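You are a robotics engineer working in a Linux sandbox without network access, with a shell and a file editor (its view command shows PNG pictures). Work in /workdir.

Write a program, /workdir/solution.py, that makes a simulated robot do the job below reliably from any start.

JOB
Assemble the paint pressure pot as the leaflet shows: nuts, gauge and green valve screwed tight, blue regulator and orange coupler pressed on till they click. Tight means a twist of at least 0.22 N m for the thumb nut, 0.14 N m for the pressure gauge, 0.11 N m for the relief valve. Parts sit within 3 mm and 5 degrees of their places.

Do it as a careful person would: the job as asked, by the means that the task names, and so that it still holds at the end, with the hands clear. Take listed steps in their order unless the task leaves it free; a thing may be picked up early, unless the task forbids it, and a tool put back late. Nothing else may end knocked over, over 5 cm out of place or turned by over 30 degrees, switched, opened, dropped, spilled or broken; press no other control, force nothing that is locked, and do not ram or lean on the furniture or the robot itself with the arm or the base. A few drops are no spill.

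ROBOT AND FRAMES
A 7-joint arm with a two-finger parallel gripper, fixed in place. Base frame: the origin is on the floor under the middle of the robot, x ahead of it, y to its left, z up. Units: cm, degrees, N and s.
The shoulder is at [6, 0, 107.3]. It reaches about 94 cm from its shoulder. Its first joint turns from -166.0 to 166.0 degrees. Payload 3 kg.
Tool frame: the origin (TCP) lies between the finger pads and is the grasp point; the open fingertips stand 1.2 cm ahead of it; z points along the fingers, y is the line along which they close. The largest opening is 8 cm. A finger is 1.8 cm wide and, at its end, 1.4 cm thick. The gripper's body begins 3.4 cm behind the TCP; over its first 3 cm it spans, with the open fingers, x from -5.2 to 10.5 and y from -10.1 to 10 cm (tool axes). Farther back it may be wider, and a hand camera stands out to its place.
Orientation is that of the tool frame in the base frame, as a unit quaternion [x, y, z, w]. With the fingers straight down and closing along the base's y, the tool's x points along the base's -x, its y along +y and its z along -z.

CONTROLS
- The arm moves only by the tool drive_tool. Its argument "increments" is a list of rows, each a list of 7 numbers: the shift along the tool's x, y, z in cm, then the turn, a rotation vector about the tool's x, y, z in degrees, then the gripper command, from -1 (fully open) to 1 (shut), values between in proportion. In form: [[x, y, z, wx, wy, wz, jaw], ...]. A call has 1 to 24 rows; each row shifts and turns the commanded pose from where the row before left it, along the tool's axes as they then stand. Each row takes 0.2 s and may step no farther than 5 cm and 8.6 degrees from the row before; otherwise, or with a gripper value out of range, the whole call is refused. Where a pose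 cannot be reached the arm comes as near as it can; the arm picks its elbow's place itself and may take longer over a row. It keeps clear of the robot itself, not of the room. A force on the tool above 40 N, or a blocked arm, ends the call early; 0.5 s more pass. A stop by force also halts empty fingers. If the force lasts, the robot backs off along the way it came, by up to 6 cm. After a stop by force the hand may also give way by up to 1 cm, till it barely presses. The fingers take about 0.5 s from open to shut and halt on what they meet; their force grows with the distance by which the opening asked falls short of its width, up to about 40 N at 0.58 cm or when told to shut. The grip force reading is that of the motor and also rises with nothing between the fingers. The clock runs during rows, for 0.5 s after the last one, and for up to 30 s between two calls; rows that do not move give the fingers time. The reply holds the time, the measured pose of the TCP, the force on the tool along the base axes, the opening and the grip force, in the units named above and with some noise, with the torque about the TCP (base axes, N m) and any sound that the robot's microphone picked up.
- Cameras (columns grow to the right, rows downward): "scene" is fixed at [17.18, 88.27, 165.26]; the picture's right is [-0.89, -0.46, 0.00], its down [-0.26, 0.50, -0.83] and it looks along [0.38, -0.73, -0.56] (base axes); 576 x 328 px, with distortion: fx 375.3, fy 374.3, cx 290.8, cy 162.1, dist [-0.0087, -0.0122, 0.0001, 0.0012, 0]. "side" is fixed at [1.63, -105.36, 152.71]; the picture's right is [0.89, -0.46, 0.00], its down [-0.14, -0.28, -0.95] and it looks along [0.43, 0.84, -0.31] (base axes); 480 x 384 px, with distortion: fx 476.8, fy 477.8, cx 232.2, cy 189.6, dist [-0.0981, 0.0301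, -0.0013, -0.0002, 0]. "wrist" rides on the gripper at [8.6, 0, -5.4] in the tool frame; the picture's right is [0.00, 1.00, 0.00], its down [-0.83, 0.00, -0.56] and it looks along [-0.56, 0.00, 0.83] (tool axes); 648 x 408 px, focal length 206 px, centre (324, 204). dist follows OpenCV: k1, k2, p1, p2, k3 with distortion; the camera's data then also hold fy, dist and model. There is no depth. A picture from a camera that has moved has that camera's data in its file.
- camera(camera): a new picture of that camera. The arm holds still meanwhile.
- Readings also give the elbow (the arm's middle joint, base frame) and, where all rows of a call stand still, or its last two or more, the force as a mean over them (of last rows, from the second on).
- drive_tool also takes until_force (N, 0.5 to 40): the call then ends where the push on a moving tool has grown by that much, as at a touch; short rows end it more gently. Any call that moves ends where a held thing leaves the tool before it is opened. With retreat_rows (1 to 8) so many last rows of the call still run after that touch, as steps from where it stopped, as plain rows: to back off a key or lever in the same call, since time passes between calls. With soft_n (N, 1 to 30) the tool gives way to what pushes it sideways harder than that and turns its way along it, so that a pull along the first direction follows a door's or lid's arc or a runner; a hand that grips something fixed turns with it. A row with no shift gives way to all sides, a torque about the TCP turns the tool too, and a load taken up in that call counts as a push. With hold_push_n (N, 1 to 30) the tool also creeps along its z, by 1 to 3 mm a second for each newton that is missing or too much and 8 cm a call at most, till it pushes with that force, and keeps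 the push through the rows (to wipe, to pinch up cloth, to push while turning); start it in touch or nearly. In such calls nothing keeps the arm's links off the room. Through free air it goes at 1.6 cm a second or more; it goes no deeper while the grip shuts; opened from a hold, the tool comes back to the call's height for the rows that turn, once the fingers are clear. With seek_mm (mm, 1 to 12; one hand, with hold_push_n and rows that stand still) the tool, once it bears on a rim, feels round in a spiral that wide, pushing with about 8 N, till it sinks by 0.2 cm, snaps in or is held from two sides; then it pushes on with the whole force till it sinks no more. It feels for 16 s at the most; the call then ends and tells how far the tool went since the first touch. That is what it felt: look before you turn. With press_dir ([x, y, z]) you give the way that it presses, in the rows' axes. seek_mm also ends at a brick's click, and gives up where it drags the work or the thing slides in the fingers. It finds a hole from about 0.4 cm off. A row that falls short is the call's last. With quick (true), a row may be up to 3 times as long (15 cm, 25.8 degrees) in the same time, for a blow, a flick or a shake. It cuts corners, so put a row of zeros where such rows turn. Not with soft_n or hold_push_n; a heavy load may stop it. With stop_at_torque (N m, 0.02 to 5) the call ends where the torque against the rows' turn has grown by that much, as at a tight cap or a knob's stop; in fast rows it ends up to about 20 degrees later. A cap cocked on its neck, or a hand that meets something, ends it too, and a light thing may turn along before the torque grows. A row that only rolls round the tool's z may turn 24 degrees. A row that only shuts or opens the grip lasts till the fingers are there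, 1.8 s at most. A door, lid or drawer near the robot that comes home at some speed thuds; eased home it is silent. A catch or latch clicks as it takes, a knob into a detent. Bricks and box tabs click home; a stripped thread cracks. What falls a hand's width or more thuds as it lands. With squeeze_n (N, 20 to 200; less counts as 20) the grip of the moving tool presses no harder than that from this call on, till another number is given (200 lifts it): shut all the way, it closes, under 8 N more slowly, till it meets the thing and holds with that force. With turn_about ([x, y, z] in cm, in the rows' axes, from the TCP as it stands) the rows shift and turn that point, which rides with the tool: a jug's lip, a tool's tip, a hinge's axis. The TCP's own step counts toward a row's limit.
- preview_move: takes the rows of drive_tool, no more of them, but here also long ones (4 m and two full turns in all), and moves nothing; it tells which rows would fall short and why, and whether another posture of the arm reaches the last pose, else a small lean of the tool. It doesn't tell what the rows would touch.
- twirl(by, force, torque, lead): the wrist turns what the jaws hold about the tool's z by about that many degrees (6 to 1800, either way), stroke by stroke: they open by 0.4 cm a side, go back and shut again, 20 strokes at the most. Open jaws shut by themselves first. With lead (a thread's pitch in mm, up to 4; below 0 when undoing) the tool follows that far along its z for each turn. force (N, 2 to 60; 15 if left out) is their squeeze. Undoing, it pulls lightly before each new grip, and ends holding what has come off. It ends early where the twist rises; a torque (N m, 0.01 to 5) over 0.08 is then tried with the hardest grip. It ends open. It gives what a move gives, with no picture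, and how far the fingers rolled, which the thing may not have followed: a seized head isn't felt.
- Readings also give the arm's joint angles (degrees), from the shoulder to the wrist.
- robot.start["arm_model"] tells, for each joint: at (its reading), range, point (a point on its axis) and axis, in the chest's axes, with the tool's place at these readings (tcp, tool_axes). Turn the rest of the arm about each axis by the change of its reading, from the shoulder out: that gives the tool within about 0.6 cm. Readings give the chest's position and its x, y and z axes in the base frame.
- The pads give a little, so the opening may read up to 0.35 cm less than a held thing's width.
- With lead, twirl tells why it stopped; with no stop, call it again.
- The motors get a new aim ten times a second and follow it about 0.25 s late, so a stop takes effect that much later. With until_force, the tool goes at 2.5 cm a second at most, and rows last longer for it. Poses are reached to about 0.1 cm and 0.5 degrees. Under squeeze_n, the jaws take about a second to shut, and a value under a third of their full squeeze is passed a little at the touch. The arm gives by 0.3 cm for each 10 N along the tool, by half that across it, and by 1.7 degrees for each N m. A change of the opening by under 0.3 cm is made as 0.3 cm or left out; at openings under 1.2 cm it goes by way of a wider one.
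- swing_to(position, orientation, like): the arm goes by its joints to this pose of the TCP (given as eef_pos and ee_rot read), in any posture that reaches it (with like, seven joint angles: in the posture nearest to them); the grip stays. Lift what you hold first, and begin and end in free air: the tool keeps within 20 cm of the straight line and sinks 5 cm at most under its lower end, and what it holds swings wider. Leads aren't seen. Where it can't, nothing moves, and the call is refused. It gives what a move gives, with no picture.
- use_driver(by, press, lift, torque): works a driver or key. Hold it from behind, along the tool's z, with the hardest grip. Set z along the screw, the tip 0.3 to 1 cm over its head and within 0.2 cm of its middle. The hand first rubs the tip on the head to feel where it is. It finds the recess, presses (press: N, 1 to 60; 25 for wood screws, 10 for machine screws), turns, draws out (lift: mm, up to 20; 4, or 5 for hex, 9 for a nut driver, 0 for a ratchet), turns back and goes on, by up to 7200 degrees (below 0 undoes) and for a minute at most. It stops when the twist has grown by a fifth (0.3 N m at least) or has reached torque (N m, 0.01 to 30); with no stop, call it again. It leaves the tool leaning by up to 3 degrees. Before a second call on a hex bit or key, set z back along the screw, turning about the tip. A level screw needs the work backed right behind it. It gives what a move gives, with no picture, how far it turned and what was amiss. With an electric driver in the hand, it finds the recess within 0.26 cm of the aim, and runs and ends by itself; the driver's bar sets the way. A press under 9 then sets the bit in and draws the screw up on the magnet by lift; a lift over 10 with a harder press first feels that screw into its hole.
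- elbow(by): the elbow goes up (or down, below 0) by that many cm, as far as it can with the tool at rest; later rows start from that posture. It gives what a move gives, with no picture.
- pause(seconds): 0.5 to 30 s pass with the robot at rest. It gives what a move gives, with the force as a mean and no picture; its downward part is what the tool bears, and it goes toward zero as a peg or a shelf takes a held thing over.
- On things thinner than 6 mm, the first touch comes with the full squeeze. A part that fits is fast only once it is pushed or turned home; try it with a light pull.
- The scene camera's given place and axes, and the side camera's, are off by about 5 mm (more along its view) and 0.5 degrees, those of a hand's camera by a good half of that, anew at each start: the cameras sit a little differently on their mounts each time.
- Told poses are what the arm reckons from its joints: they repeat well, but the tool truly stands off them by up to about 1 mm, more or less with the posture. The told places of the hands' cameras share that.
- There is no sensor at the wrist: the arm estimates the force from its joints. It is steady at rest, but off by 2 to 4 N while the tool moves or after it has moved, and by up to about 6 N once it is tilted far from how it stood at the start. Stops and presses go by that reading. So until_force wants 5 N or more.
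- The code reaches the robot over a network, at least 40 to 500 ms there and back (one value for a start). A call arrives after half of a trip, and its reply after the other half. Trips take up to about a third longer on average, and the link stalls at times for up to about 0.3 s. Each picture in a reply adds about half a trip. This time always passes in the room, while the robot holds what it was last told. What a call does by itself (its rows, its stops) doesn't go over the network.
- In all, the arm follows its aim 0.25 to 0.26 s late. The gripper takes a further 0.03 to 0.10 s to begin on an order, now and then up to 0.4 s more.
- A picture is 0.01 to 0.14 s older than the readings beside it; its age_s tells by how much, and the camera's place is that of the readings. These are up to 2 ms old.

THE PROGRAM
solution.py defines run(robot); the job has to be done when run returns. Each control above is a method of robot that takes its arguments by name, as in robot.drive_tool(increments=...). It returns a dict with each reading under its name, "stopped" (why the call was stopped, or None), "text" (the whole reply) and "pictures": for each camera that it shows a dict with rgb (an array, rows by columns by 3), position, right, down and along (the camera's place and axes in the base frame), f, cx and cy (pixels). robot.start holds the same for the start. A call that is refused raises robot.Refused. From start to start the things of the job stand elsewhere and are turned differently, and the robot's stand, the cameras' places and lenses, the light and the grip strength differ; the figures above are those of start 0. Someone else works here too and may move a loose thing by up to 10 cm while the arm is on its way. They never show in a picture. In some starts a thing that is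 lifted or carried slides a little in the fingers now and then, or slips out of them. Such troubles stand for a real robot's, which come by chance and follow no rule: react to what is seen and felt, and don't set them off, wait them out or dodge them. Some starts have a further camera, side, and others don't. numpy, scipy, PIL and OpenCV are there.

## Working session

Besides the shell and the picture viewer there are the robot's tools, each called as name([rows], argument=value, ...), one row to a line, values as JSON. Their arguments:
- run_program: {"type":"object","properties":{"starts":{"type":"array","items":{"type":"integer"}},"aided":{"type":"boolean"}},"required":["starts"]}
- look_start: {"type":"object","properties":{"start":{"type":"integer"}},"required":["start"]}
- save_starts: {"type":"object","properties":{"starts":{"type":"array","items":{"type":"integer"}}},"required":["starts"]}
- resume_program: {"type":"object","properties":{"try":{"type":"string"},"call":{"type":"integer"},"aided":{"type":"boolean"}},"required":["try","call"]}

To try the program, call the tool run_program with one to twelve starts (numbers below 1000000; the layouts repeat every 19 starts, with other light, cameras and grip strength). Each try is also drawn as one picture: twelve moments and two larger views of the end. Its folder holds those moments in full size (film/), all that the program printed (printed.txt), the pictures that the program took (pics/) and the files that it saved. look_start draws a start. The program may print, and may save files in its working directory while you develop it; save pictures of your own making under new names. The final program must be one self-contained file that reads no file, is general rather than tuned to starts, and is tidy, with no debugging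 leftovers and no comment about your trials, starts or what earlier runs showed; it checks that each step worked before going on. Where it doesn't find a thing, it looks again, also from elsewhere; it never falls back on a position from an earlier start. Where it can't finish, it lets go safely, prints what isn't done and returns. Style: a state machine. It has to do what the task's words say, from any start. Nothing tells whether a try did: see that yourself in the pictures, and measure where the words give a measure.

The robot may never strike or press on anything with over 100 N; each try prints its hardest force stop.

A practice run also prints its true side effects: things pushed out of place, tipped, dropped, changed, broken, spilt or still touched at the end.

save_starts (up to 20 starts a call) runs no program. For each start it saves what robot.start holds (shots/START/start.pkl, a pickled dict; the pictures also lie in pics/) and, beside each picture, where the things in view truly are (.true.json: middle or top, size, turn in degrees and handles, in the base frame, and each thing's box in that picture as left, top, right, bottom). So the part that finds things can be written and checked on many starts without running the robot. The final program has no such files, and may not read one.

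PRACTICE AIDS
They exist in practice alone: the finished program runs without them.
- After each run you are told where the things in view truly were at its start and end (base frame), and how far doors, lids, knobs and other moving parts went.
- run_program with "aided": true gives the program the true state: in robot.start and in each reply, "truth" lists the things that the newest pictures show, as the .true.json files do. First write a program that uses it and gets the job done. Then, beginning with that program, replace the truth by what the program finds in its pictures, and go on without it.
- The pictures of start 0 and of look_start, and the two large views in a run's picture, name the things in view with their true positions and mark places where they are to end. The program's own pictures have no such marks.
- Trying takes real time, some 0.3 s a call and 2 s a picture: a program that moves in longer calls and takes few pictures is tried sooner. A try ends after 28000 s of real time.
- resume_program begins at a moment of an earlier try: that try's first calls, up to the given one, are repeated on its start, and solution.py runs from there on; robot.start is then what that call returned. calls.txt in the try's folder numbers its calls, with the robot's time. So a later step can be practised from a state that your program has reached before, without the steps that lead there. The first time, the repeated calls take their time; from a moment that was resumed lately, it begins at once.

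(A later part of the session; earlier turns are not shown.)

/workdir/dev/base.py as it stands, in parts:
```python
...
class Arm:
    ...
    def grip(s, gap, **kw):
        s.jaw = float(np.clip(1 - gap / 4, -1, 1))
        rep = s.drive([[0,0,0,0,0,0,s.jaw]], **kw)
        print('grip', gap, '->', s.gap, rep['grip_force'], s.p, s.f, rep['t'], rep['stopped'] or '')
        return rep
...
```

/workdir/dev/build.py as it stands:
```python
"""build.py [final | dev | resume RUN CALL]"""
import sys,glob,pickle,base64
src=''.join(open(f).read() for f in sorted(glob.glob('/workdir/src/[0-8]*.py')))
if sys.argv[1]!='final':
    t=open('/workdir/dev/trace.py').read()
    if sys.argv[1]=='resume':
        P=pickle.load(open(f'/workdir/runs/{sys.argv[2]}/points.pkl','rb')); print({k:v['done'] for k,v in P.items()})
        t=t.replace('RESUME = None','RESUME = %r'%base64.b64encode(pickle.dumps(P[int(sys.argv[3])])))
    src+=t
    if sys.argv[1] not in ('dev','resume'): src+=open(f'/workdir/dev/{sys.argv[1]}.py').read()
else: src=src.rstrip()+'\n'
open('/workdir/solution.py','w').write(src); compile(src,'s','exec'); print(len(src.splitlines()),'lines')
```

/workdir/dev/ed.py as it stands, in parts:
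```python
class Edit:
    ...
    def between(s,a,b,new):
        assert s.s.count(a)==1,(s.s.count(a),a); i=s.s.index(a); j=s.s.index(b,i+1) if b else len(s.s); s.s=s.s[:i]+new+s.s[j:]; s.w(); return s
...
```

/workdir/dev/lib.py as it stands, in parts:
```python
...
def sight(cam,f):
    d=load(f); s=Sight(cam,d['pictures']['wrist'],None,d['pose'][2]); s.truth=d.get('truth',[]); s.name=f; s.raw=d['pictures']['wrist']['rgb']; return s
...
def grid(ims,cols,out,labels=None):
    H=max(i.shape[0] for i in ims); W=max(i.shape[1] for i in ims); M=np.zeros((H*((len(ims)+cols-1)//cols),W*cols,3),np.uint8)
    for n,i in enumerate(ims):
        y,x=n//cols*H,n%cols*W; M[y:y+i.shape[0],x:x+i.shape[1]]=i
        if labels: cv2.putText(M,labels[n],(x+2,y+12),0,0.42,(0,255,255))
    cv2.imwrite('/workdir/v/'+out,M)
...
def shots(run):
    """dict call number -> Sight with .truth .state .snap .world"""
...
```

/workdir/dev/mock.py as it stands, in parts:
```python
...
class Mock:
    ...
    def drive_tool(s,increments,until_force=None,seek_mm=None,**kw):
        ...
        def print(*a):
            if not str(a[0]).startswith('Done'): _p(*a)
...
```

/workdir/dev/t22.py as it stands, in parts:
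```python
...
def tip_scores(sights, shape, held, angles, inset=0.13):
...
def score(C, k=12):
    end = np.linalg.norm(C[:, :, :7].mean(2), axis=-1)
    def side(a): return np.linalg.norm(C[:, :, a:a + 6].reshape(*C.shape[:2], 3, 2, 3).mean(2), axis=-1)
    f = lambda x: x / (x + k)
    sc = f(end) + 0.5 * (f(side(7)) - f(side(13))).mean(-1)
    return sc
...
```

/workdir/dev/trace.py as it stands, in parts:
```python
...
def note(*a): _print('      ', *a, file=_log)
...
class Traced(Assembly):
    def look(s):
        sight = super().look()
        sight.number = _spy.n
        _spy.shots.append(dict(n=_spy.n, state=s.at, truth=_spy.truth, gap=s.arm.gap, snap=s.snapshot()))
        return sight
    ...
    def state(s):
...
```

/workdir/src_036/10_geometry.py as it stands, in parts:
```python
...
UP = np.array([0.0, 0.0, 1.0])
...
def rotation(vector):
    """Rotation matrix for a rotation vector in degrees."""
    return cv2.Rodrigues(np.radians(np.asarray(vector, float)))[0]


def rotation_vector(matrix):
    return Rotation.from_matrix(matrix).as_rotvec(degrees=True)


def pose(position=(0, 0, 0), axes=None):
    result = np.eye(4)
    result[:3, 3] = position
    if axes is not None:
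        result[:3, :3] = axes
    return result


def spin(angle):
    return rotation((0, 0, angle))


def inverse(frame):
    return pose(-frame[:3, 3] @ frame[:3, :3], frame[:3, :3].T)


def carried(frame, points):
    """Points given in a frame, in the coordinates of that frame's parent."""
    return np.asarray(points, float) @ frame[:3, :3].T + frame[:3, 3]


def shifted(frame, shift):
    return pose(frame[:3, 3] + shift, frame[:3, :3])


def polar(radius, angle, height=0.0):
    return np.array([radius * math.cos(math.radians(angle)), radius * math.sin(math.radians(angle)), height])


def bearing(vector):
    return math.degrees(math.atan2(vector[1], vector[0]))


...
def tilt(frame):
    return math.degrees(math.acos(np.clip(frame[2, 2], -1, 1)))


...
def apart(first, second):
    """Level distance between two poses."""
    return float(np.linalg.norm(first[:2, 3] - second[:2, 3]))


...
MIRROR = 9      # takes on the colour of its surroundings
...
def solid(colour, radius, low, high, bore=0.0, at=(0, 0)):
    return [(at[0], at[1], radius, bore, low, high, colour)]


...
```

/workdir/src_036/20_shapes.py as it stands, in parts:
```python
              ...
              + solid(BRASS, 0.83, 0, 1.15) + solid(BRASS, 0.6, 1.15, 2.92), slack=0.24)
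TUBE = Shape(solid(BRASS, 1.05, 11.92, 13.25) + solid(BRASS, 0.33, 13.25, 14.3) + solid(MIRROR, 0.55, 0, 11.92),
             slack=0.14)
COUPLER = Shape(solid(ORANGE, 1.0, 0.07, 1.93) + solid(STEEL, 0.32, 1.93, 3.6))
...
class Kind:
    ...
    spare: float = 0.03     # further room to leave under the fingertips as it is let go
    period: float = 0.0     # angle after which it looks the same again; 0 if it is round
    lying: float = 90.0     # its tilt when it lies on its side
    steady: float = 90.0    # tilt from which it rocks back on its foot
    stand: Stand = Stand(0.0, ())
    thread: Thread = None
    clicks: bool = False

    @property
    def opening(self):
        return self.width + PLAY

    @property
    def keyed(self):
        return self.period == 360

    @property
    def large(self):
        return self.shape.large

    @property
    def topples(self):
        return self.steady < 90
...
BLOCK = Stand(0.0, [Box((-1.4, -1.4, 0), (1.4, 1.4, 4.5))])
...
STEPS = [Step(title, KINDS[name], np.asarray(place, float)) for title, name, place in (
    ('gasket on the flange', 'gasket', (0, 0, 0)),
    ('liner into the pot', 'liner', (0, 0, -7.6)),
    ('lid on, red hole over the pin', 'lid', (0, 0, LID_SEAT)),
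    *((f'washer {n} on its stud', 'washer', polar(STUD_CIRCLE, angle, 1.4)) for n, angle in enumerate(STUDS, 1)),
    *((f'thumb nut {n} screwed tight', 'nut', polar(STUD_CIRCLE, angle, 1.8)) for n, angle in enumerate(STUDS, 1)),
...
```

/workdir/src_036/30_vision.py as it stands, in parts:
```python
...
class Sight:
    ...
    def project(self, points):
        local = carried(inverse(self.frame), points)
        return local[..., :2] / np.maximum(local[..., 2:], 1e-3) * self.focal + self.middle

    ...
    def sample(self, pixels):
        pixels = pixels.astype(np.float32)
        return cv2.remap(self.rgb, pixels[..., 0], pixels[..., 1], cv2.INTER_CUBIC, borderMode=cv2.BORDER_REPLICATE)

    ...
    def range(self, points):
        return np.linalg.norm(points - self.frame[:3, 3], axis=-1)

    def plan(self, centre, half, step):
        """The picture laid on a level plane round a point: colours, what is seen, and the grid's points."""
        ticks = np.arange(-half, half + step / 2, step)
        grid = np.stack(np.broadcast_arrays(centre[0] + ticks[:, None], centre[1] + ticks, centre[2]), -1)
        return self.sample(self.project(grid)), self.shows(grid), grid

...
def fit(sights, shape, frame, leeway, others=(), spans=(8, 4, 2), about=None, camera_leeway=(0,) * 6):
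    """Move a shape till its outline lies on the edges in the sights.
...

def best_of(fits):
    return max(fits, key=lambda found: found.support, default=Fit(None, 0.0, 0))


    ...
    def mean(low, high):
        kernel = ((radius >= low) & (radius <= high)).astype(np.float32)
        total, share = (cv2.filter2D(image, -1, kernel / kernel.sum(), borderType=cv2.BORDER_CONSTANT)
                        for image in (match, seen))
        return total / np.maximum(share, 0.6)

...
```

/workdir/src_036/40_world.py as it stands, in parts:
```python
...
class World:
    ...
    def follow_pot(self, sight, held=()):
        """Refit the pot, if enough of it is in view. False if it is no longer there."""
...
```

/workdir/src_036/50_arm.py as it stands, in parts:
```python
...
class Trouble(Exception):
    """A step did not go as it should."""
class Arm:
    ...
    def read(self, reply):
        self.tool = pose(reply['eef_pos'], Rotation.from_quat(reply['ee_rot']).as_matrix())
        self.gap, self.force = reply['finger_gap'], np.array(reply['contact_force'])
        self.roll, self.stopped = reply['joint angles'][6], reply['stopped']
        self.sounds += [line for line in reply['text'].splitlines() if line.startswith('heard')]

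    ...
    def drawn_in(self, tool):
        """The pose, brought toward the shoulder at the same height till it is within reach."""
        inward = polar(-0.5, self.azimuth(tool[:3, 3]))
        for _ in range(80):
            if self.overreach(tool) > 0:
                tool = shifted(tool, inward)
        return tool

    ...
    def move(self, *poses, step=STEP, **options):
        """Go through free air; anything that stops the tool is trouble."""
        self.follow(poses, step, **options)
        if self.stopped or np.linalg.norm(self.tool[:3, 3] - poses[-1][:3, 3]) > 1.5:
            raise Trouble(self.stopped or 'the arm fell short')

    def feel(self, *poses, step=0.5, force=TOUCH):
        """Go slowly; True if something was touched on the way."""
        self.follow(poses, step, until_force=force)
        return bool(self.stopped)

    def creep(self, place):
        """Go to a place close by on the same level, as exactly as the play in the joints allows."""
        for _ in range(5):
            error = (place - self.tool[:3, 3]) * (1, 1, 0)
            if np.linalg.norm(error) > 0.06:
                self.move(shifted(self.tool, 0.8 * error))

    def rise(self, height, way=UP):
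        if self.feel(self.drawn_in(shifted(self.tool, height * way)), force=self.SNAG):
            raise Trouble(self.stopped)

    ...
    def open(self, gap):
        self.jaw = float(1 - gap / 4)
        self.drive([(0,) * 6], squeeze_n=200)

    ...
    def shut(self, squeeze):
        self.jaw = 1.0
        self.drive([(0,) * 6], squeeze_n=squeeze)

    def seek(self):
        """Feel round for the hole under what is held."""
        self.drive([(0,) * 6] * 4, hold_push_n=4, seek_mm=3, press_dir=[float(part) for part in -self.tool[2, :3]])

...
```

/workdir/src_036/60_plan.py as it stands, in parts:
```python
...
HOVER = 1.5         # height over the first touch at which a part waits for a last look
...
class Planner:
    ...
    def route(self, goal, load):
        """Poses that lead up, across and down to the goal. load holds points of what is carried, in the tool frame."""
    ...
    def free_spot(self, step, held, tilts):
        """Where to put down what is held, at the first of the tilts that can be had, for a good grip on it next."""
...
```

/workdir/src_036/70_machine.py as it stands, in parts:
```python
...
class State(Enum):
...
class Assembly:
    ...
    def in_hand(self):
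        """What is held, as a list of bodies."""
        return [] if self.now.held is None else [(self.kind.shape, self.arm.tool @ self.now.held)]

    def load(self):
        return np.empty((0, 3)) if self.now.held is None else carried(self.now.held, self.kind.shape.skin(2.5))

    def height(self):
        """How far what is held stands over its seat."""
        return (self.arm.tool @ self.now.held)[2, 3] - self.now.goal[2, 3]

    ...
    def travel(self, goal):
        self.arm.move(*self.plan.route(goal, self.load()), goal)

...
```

```bash
cd /workdir; cat > dev/t23.py <<'E'
exec(open('/workdir/dev/t22.py').read().split("if __name__")[0])
A = np.arange(-16, 16.01, 0.2); ims,labs=[],[]
for r in sys.argv[1:]:
    S = [s for s in shots(r).values() if s.state.startswith('tube')]
    for tag, G in itertools.groupby(S, key=lambda s: s.state.split()[1]):
        G = list(G); held = G[0].snap['held']
        C, frames = tip_scores(G[:3], TUBE, held, A); sc = score(C)
        o = [f'{A[x.argmax()]:5.1f}({x.max():.2f})' for x in sc]
        res=''
        for m in (sc.mean(0), sc.min(0)):
            far = np.abs(A - A[m.argmax()]) > 1.5; res+=f'| {A[m.argmax()]:5.1f} {m.max():.2f} 2nd {m[far].max():.2f} '
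        print(r[-3:], f'{tag:>10}', *o, res)
        if tag in ('first','last'):
            for s in G:
                im=s.raw[120:215,294:354,::-1]; ims.append(np.ascontiguousarray(cv2.resize(im,None,fx=2.4,fy=2.4,interpolation=cv2.INTER_CUBIC)[::-1,::-1])); labs.append(s.state[5:])
grid(ims,8,'t23.png',labs)
E
python3 dev/t23.py 039_start203 039_start208 039_start209
```

```text
203      first  -0.2(1.14)  -0.6(1.27)  -1.2(1.13) |  -0.6 1.17 2nd 0.89 |  -1.0 1.12 2nd 1.00 
203  -0.15,0.0  -0.2(1.15)  -0.6(1.22)  -0.2(1.11) |  -0.4 1.16 2nd 0.74 |  -0.2 1.11 2nd 0.77 
203   0.25,0.0  -0.6(1.11)  -1.0(1.23)  -0.6(1.12) |  -1.0 1.15 2nd 0.95 |  -0.6 1.11 2nd 0.60 
203   0.0,0.25  -0.8(1.14)  -0.8(1.25)  -0.4(1.16) |  -0.8 1.18 2nd 0.89 |  -0.8 1.14 2nd 0.87 
203  -0.25,0.0  -0.6(1.13)  -1.0(1.27)  -0.4(1.16) |  -0.6 1.18 2nd 0.75 |  -0.6 1.13 2nd 0.63 
203   0.35,0.0  -0.8(1.14)  -0.4(1.22)  -0.4(1.14) |  -0.4 1.15 2nd 0.86 |  -0.6 1.10 2nd 0.73 
203   0.0,0.35  -0.8(1.19)  -0.4(1.20)  -0.4(1.11) |  -0.4 1.14 2nd 0.85 |  -0.4 1.11 2nd 0.79 
203  -0.35,0.0  -1.0(1.20)  -0.4(1.22)  -0.4(1.14) |  -0.4 1.16 2nd 0.86 |  -0.4 1.12 2nd 0.80 
203       last  -0.8(1.15)  -0.6(1.14)  -0.4(1.10) |  -0.6 1.12 2nd 0.87 |  -0.6 1.10 2nd 0.80 
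208      first  -0.2(1.04)   0.4(1.21)  -0.4(1.24) |  -0.0 1.16 2nd 0.83 |  -0.2 1.04 2nd 0.67 
208   0.15,0.0  -0.6(1.06)  -0.2(1.21)  -0.8(1.23) |  -0.4 1.15 2nd 0.70 |  -0.6 1.06 2nd 0.58 
208   0.25,0.0  -0.2(1.07)  -0.8(1.23)  -0.6(1.21) |  -0.6 1.15 2nd 0.72 |  -0.2 1.07 2nd 0.60 
208   0.0,0.25  -0.2(1.06)  -1.2(1.22)  -0.6(1.25) |  -0.6 1.14 2nd 0.64 |  -0.2 1.06 2nd 0.70 
208  -0.25,0.0   0.2(0.98)  -1.2(1.25)  -0.8(1.25) |  -0.2 1.13 2nd 0.82 |   0.2 0.98 2nd 0.78 
208  0.0,-0.25  -0.0(1.05)  -0.4(1.22)  -0.2(1.23) |  -0.2 1.16 2nd 0.85 |  -0.0 1.05 2nd 0.80 
208   0.35,0.0   0.2(1.03)  -0.6(1.18)  -1.0(1.25) |  -0.8 1.13 2nd 0.80 |   0.2 1.03 2nd 0.88 
208   0.0,0.35   0.2(1.07)  -0.6(1.24)  -0.4(1.25) |  -0.2 1.16 2nd 0.81 |   0.2 1.07 2nd 0.81 
208  0.0,-0.35   0.2(1.08)  -0.2(1.16)   0.2(1.24) |   0.2 1.15 2nd 0.71 |   0.2 1.08 2nd 0.55 
208       last   0.4(1.05)  -0.8(1.20)  -0.4(1.22) |   0.6 1.13 2nd 0.91 |   0.4 1.05 2nd 0.63 
209      first  -0.4(1.10)  -0.6(1.13)  -0.0(1.20) |  -0.2 1.13 2nd 0.85 |  -0.4 1.10 2nd 0.70 
209   0.25,0.0  -0.4(1.18)  -0.6(1.21)   0.2(1.19) |  -0.6 1.18 2nd 1.01 |  -0.2 1.17 2nd 0.77 
209   0.0,0.25  -0.4(1.09)  -0.4(1.19)  -0.2(1.20) |  -0.4 1.16 2nd 0.80 |  -0.4 1.09 2nd 0.74 
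209  -0.25,0.0  -0.4(1.04)  -0.6(1.19)  -0.6(1.19) |  -0.6 1.14 2nd 0.84 |  -0.4 1.04 2nd 0.73 
209  0.0,-0.25  -0.4(1.08)  -0.4(1.16)  -0.4(1.21) |  -0.4 1.15 2nd 0.78 |  -0.4 1.08 2nd 0.71 
209   0.35,0.0  -0.2(1.01)  -0.2(1.18)  15.4(1.21) |  -0.4 1.13 2nd 0.77 |  -0.2 1.01 2nd 0.76 
209   0.0,0.35  -0.4(1.02)  -0.6(1.17)  -0.6(1.23) |  -0.6 1.14 2nd 0.87 |  -0.4 1.02 2nd 0.71 
209  -0.35,0.0  -0.2(1.12)  -0.6(1.13)  -0.2(1.18) |  -0.2 1.14 2nd 0.85 |  -0.2 1.12 2nd 0.80 
209  0.0,-0.35  -0.0(1.13)  -0.6(1.17)  15.4(1.18) |  -0.4 1.13 2nd 0.77 |  -0.4 1.12 2nd 0.70 
209       last  -0.4(1.08)  -0.6(1.15)  -0.6(1.19) |  -0.6 1.14 2nd 0.90 |  -0.4 1.08 2nd 0.79 
```

View /workdir/v/t23.png

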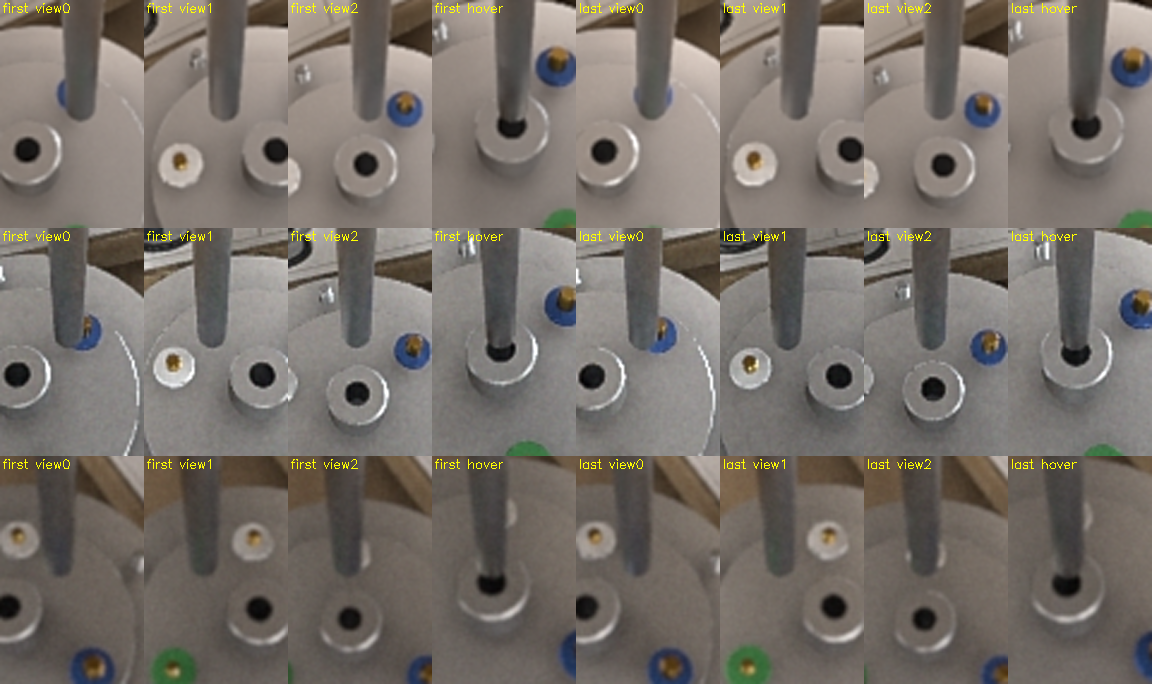

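```bash
cd /workdir; cat dev/ed.py; cat > /tmp/e1.py <<'E'
exec(open('/workdir/dev/ed.py').read())
Edit('20').r('''    @property
    def topples(self):''','''    @property
    def long(self):
        """Whether its foot is so far from the jaws that a slight drag tips it in them."""
        return self.grip > 4 * self.width and not self.wall

    @property
    def topples(self):''').r("solid(MIRROR, 0.55, 0, 11.92),\n             slack=0.14)","solid(MIRROR, 0.55, 0.15, 11.92),\n             slack=0.14)")
Edit('30').r('''def best_of(fits):''','''def foot_contrast(sight, shape, frames):
    """For each pose of a rod, how clearly the picture shows its foot end there, and its sides go no farther."""
    eye, outlines = sight.frame[:3, 3], []
    for frame in frames:
        facing = bearing(carried(inverse(frame), eye))
        outlines.append(carried(frame, [
            [polar(shape.radius[-1] + out, facing + angle, shape.low[-1] - 1.5 * out) for angle in range(-60, 61, 24)]
            + [polar(shape.radius[-1] + out, facing + side, height) for heights in ((0.5, 2), (-1.2, -2.7))
               for side in (-86, 86) for height in np.linspace(*heights, 6)] for out in (-0.13, 0.13)]))
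    inside, outside = (sight.sample(sight.project(points)) for points in np.swapaxes(outlines, 0, 1))
    change = np.linalg.norm((outside - inside).reshape(len(frames), 5, 6, 3).mean(2), axis=2)
    return change / (change + 12) @ (1, 0.25, 0.25, -0.25, -0.25)


def best_of(fits):''')
E
python3 /tmp/e1.py; cat > dev/t24.py <<'E'
exec(open('/workdir/dev/lib.py').read())
A = np.arange(-16, 16.01, 0.2); R=[]
for r in sys.argv[1:]:
    S = [s for s in shots(r).values() if s.state.startswith('tube')]
    for tag, G in itertools.groupby(S, key=lambda s: s.state.split()[1]):
        G = list(G); held = G[0].snap['held']; G = G[:3] if r[:3]=='039' else G[1:]
        if len(G)<3: continue
        head = pose((0,0,0.6))
        H = [head @ pose(axes=rotation((0, a, 0))) @ inverse(head) @ held for a in A]
        sc = np.array([foot_contrast(s, TUBE, [s.tool @ h for h in H]) for s in G]); res=''
        for m in (sc.mean(0), sc.min(0), sc.mean(0)+sc.min(0)):
            far = np.abs(A - A[m.argmax()]) > 1.5; res+=f'| {A[m.argmax()]:5.1f} {m.max():.2f} 2nd {m[far].max():.2f} '
        s=G[1]; about = pose(s.tool[:3, 3], spin(bearing(s.tool[:3, 1]) - 90))
        f=fit([s],TUBE,s.tool@held,(0.08,0.1,0.3,0.6,3,0),(),(3,2),about)
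        d=(inverse(s.tool)@f.frame-held)[:3,3]
        R.append([A[m.argmax()],*d])
        print(r[-3:], f'{tag:>10}', res, d)
print(np.mean(R,0),np.median(R,0),np.std(R,0))
E
python3 dev/t24.py 038_start203 038_start208 038_start209 038_start205;  python3 dev/t24.py 039_start203 039_start208 039_start209 | awk 'NR%3==0 || /^\[/'
```

```text
class Edit:
    def __init__(s,n):
        import glob; s.p=glob.glob(f'/workdir/src/{n}*.py')[0] if not n.startswith('/') else n; s.s=open(s.p).read()
    def r(s,a,b):
        assert s.s.count(a)==1,(s.s.count(a),a); s.s=s.s.replace(a,b); s.w(); return s
    def between(s,a,b,new):
        assert s.s.count(a)==1,(s.s.count(a),a); i=s.s.index(a); j=s.s.index(b,i+1) if b else len(s.s); s.s=s.s[:i]+new+s.s[j:]; s.w(); return s
    def w(s): open(s.p,'w').write(s.s)
203          0 |   0.2 1.04 2nd 0.76 |   0.2 1.00 2nd 0.53 |   0.2 2.04 2nd 1.29  [-0.08   0.049  0.023]
203          4 |  -0.2 0.99 2nd 0.84 |   0.4 0.84 2nd 0.68 |   0.2 1.81 2nd 1.56  [-0.123  0.027 -0.077]
203         -4 |  -0.4 0.98 2nd 0.87 |   1.2 0.82 2nd 0.70 |   1.0 1.72 2nd 1.66  [-0.085 -0.002  0.13 ]
203         10 |  -0.0 1.14 2nd 0.92 |  -0.0 1.11 2nd 0.88 |  -0.0 2.25 2nd 1.80  [-0.061 -0.001 -0.026]
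208          0 |  -0.0 0.92 2nd 0.68 |  -0.8 0.89 2nd 0.63 |  -0.8 1.80 2nd 1.46  [-0.055 -0.041 -0.001]
208          4 |   0.4 0.90 2nd 0.81 |   1.2 0.74 2nd 0.69 |   0.8 1.53 2nd 1.49  [-0.072  0.067 -0.01 ]
208         -4 |  -0.6 1.05 2nd 0.76 |  -0.6 1.00 2nd 0.71 |  -0.6 2.05 2nd 1.47  [-0.066  0.096  0.001]
208         10 |  -0.0 1.10 2nd 0.96 |  -0.0 0.96 2nd 0.83 |  -0.0 2.06 2nd 1.79  [-0.071  0.006 -0.019]
209          0 |  -0.2 1.02 2nd 0.74 |   0.2 0.88 2nd 0.74 |  -0.0 1.90 2nd 1.49  [-0.066  0.062  0.038]
209          4 |  -0.0 1.03 2nd 0.76 |  -0.0 0.91 2nd 0.64 |  -0.0 1.93 2nd 1.36  [ 0.044 -0.061 -0.081]
209         -4 |   0.4 1.11 2nd 0.73 |  -0.0 1.08 2nd 0.85 |   0.4 2.19 2nd 1.39  [ 0.042 -0.044 -0.019]
209         10 |   0.8 0.96 2nd 0.87 |   1.4 0.90 2nd 0.72 |   1.2 1.83 2nd 1.57  [ 0.02  -0.103 -0.006]
205          0 |  -0.4 1.05 2nd 0.65 |  -0.8 1.01 2nd 0.82 |  -0.6 2.06 2nd 1.47  [-0.091  0.086  0.029]
205          4 |   0.2 1.01 2nd 0.84 |   0.6 0.88 2nd 0.66 |   0.4 1.87 2nd 1.52  [-0.065  0.081 -0.096]
205         -4 |  -0.2 1.07 2nd 0.61 |  -0.0 1.03 2nd 0.59 |  -0.0 2.11 2nd 1.23  [-0.044  0.051  0.04 ]
205         10 |   2.0 1.02 2nd 0.87 |   2.6 0.91 2nd 0.79 |   2.4 1.92 2nd 1.70  [ 0.36  -0.067 -0.063]
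[ 0.287 -0.026  0.013 -0.009] [ 0.1   -0.066  0.017 -0.008] [0.761 0.11  0.06  0.054]
203   0.25,0.0 |  -0.8 1.14 2nd 1.00 |  -0.4 1.11 2nd 0.65 |  -0.4 2.25 2nd 1.39  [-0.039  0.031  0.009]
203   0.35,0.0 |  -0.2 1.15 2nd 0.86 |  -0.4 1.10 2nd 0.75 |  -0.4 2.24 2nd 1.54  [-0.066  0.113  0.014]
203       last |  -0.4 1.12 2nd 0.88 |  -0.4 1.10 2nd 0.81 |  -0.4 2.22 2nd 1.69  [-0.104  0.151  0.   ]
208   0.25,0.0 |  -0.4 1.14 2nd 0.70 |   0.2 1.05 2nd 0.70 |  -0.0 2.17 2nd 1.36  [-0.017  0.007 -0.153]
208  0.0,-0.25 |  -0.2 1.17 2nd 0.74 |  -0.4 1.05 2nd 0.59 |  -0.4 2.22 2nd 1.29  [ 0.009 -0.022 -0.182]
208  0.0,-0.35 |   0.2 1.14 2nd 0.76 |   0.2 1.06 2nd 0.64 |   0.2 2.20 2nd 1.41  [ 0.114  0.014 -0.078]
209   0.25,0.0 |   0.4 1.18 2nd 0.95 |  -0.2 1.18 2nd 0.95 |  -0.2 2.36 2nd 1.92  [0.007 0.012 0.008]
209  0.0,-0.25 |  -0.2 1.15 2nd 0.80 |  -0.0 1.07 2nd 0.79 |  -0.2 2.22 2nd 1.52  [-0.001 -0.034 -0.013]
209  -0.35,0.0 |  -0.0 1.14 2nd 0.86 |  -0.0 1.13 2nd 0.81 |  -0.0 2.27 2nd 1.68  [-0.02  -0.033 -0.003]
[-0.124 -0.011  0.008 -0.049] [-0.2   -0.017 -0.012 -0.004] [0.243 0.049 0.05  0.076]
```

```bash
cd /workdir; cat > /tmp/e2.py <<'E'
exec(open('/workdir/dev/ed.py').read())
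Edit('50').r('''    def twirl(self, angle, thread):''','''    def peck(self, place):
        """Feel for a hole near the place without dragging what is held: set it down here and there till it sinks."""
        level = self.tool[2, 3] + 0.5
        for offset in [polar(0, 0)] + [polar(0.27, angle) for angle in (0, 180, 60, 240, 120, 300)]:
            self.move(shifted(self.tool, (level - self.tool[2, 3]) * UP))
            self.creep(place + offset)
            if not self.feel(shifted(self.tool, -1.3 * UP), step=0.1, force=self.LIGHT_TOUCH):
                return

    def twirl(self, angle, thread):''')
m=Edit('70')
m.r('''        self.travel(shifted(goal, (self.kind.entry + HOVER) * UP) @ inverse(now.held))
        sight = self.look()
        if not self.measure_held(sight):
''','''        sights = self.views_of_held(shifted(goal, (self.kind.entry + HOVER) * UP) @ inverse(now.held))
        if not self.measure_held(sights):
''').r('''        if not world.follow_pot(sight, self.in_hand()):
            now.tries += 1''','''        if not world.follow_pot(sights[-1], self.in_hand()):
            now.tries += 1''').r('''        """Take the part over its seat, and measure both in one picture."""''','''        """Take the part over its seat, and measure both there."""''')
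m.between('''    def measure_held(self, sight):''','''        about = pose(sight.tool''','''    def views_of_held(self, tool):
        """A picture at this pose; for a long part three from higher up, each with something else behind its foot."""
        sights = []
        for aside, up in ((-2.5, 3), (2.5, 3), (0, 4)) if self.kind.long else ((0, 0),):
            self.travel(self.arm.drawn_in(shifted(tool, aside * tool[:3, 1] + up * UP)))
            sights.append(self.look())
        return sights

    def measure_swing(self, sights):
        """Find by a long part's foot how far it has swung round its head between the jaws."""
        shape, held, angles = self.kind.shape, self.now.held, np.arange(-20, 20.1, 0.25)
        head = pose(carried(held, (shape.low[0] + shape.high[0]) / 2 * UP))
        swung = head @ [pose(axes=rotation((0, angle, 0))) for angle in angles] @ inverse(head) @ held
        contrast = np.mean([foot_contrast(sight, shape, sight.tool @ swung) for sight in sights], 0)
        self.now.held = swung[(contrast - 0.04 * np.sqrt(np.abs(angles))).argmax()]

    def measure_held(self, sights):
        """Fit the part in the hand, where it may have slid down or turned."""
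        kind, sight = self.kind, sights[-1]
        if kind.long:
            self.measure_swing(sights)
        frame = sight.tool @ self.now.held
''')
m.r("0.4 if kind.stand is BLOCK else 1.5","0.4 if kind.long else 1.5")
m.r("for angle in (-12, -6, -3, 3, 6, 12)]","for angle in (-12, -6, -3, 3, 6, 12) if not kind.long]")
m.r('''        if found.support >= 0.4:
            self.now.held = inverse(sight.tool) @ found.frame
        return found.support >= 0.4
''','''        if found.support < 0.4:
            return False
        self.now.held = inverse(sight.tool) @ found.frame
        if kind.long:
            self.measure_swing(sights)
        return True
''')
m.r('''        into_block = kind.stand is BLOCK and tilt(tool @ now.held) < 20
        self.travel(shifted(tool, kind.lift * UP))
        if not arm.feel(shifted(tool, 1.0 * UP)):
            arm.feel(shifted(tool, -0.3 * UP), step=0.12, force=arm.LIGHT_TOUCH)
        elif into_block:
            arm.seek()
            arm.feel(shifted(arm.tool, (tool[2, 3] - arm.tool[2, 3]) * UP))
''','''        if kind.stand is BLOCK and tilt(tool @ now.held) < 20:
            self.into_block(tool @ now.held)
        else:
            self.travel(shifted(tool, kind.lift * UP))
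            if not arm.feel(shifted(tool, 1.0 * UP)):
                arm.feel(shifted(tool, -0.3 * UP), step=0.12, force=arm.LIGHT_TOUCH)
''')
m.r('''    # ------------------------------------------------------------ fitting it
''','''    def into_block(self, frame):
        """Stand the tube in its block, at this pose."""
        arm, now, lift = self.arm, self.now, self.kind.lift * UP
        self.measure_held(self.views_of_held(shifted(frame, lift) @ inverse(now.held)))
        tool = frame @ inverse(now.held)
        self.travel(shifted(tool, lift))
        arm.creep(tool[:3, 3])
        if arm.feel(shifted(arm.tool, -2 * UP), step=0.1, force=arm.LIGHT_TOUCH):
            arm.peck(tool[:3, 3])
        arm.feel(shifted(arm.tool, (tool[2, 3] - 0.2 - arm.tool[2, 3]) * UP), step=0.25)
        if arm.tool[2, 3] > tool[2, 3] + 2:
            arm.rise(2)
            raise Trouble(f'the {self.kind.name} does not go into its block')

    # ------------------------------------------------------------ fitting it
''')
m.r('''            arm.seek()
            if apart(arm.tool, tool) < 0.7:''','''            if not kind.long:
                arm.seek()
            elif self.height() > kind.entry - 1:
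                arm.peck(tool[:3, 3])
            if apart(arm.tool, tool) < 0.7:''')
t=Edit('/workdir/dev/trace.py')
t.r('''    def measure_held(s, sight):
        before = s.now.held; ok = super().measure_held(sight)''','''    def measure_swing(s, sights):
        before = s.now.held; super().measure_swing(sights); note('swing', rotation_vector(before[:3, :3].T @ s.now.held[:3, :3]))
    def measure_held(s, sights):
        before = s.now.held; ok = super().measure_held(sights); sight = sights[-1]''')
E
python3 /tmp/e2.py; cat dev/drop.py; cat dev/mockall.sh; grep -n "measure_held" dev/*.py | grep -v final_036
```

```text
# practice only: let parts fall on the way, to try the recovery
SHORT = True
ALWAYS, SOME, COUNT, LEAST_R = ['tube'], ['nut', 'valve', 'gauge', 'coupler', 'regulator', 'washer', 'liner', 'gasket', 'lid'], 5, 5
WEIGHT = np.array([3, 3, 3, 3, 3, 2, 0.7, 0.7, 0.7])
_travel = Traced.travel
def _dropping(s, goal):
    arm = s.arm
    if s.at != 'carry' or s.kind.name not in s.victims: return _travel(s, goal)
    s.victims.remove(s.kind.name)
    path = [arm.tool]
    for g in [*s.plan.route(goal, s.load()), goal]: path += arm.between(path[-1], g, arm.STEP)
    far = [i for i, p in enumerate(path[:22]) if i > 1 and apart(p @ s.now.held, s.world.pot) > LEAST_R + s.kind.shape.extent + 4] or [1]
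    cut = far[int(len(far) * s.rng.random() ** 0.5)]
    moves = [inverse(a) @ b for a, b in zip(path, path[1:])][:cut + 1]
    rows = [[*map(float, m[:3, 3]), *map(float, rotation_vector(m[:3, :3])), 1.0 if i < cut - 1 else 1 - (s.kind.opening + 1) / 4] for i, m in enumerate(moves)]
    arm.read(s.robot.drive_tool(increments=rows + [[0] * 6 + rows[-1][6:]] * 2))
    arm.shut(200)
    raise Trouble(f'practice drop of the {s.kind.name}')
Traced.travel = _dropping
_init = Traced.__init__
def _new(s, robot):
    _init(s, robot)
    s.rng = np.random.default_rng(int(robot.start['pictures']['wrist']['rgb'].sum()))
    s.victims = ALWAYS + list(s.rng.choice(SOME, COUNT, False, WEIGHT / WEIGHT.sum()))
    if SHORT: STEPS[:] = [st for st in STEPS if not any(d in st.title for d in '23')]
Traced.__init__ = _new
_finish = Traced.finish
def _skip(s):
    if s.world and s.left and s.kind.name != 'lid':
        name = s.kind.name; print('SKIP', name)
        try: s.put_away()
        except Trouble: pass
        STEPS[len(s.world.done):] = [st for st in s.left if st.kind.name not in (name, 'coupler' if name == 'tube' else '')]
        s.now = Progress(); s.arm.open(4); s.arm.rise(3)
        return State.CHOOSE
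    return _finish(s)
Traced.finish = _skip
cd /workdir; export OMP_NUM_THREADS=1 OPENBLAS_NUM_THREADS=1
timeout 570 python3 -u dev/mock.py ${2:-0,1,2,3,4,5,6,7,8} $1 > /tmp/m1.txt 2>&1 &
timeout 570 python3 -u dev/mock.py ${3:-9,10,11,12,13,14,15,16,17,18} $1 > /tmp/m2.txt 2>&1; wait
cat /tmp/m1.txt /tmp/m2.txt | awk '{k=$1 $2; if($1=="[NEAR]"){k=$1}; if(k!=p||$1=="=="){print}; p=k}' | cut -c1-150 | tr '\n' '|' | sed 's/|== /\n/g; s/The pot is assembled./OK/g'
dev/trace.py:52:    def measure_held(s, sights):
dev/trace.py:53:        before = s.now.held; ok = super().measure_held(sights); sight = sights[-1]
```

```bash
cd /workdir; cat > /tmp/e3.py <<'E'
exec(open('/workdir/dev/ed.py').read())
m=Edit('70')
m.r('''        tool = self.plan.free_spot(self.step, now.held, tilts)
''','''        tool = self.plan.free_spot(self.step, now.held, tilts[-1:] if kind.long and now.askew else tilts)
''').r('''            arm.rise(2)
            raise Trouble(f'the {self.kind.name} does not go into its block')''','''            now.askew = True
            arm.rise(2)
            raise Trouble(f'the {self.kind.name} does not go into its block')''')
E
python3 /tmp/e3.py; cat > dev/tubetest.py <<'E'

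# practice only: the tube goes in several times, with wrong beliefs about its lean and its seat
STEPS[:] = [STEPS[0], STEPS[2], STEPS[9], STEPS[10], STEPS[11]]
CYCLES = 4
_init = Traced.__init__
def _new(s, robot):
    _init(s, robot); s.cycle = 0; s.dropped = False
    s.rng = np.random.default_rng(int(robot.start['pictures']['wrist']['rgb'].sum()))
Traced.__init__ = _new
_grasp, _insert, _release, _travel = Traced.grasp, Traced.insert, Traced.release, Traced.travel
def grasp(s):
    lean = 0
    if s.kind.long and s.cycle < CYCLES and not s.now.part.toppled:
        lean = s.rng.choice([-11, -6, -3, -1.5, 1.5, 3, 6, 11]); s.now.grip = s.now.grip._replace(tool=s.now.grip.tool @ pose(axes=rotation((0, lean, 0))))
    state = _grasp(s)
    if lean and state is State.CARRY:
        s.now.held = pose(axes=rotation((0, lean, 0))) @ s.now.held; print('FALSE LEAN', lean)
    return state
def insert(s):
    if s.kind.long and s.cycle % 2 and not s.now.misses:
        off = polar(0.3, s.rng.uniform(0, 360)); s.now.goal = shifted(s.now.goal, off); print('FALSE AIM', off)
    n = _spy.n; state = _insert(s)
    if s.kind.long: print('IN after calls', _spy.n - n)
    return state
def release(s):
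    if not s.kind.long or s.cycle >= CYCLES: return _release(s)
    s.cycle += 1; s.now.tries = 1; s.arm.rise(s.kind.entry + HOVER)
    return State.SET_DOWN
def travel(s, goal):
    arm = s.arm
    if s.at != 'carry' or not s.kind.long or s.cycle < CYCLES or s.dropped: return _travel(s, goal)
    s.dropped = True
    path = [arm.tool]
    for g in [*s.plan.route(goal, s.load()), goal]: path += arm.between(path[-1], g, arm.STEP)
    far = [i for i, p in enumerate(path[:22]) if i > 1 and apart(p @ s.now.held, s.world.pot) > 18] or [1]
    cut = far[int(len(far) * s.rng.random() ** 0.5)]
    moves = [inverse(a) @ b for a, b in zip(path, path[1:])][:cut + 1]
    rows = [[*map(float, m[:3, 3]), *map(float, rotation_vector(m[:3, :3])), 1.0 if i < cut - 1 else 1 - (s.kind.opening + 1) / 4] for i, m in enumerate(moves)]
    arm.read(s.robot.drive_tool(increments=rows + [[0] * 6 + rows[-1][6:]] * 2))
    arm.shut(200)
    raise Trouble(f'practice drop of the {s.kind.name}')
Traced.grasp, Traced.insert, Traced.release, Traced.travel = grasp, insert, release, travel
E
python3 dev/build.py tubetest
```

```text
2175 lines
```

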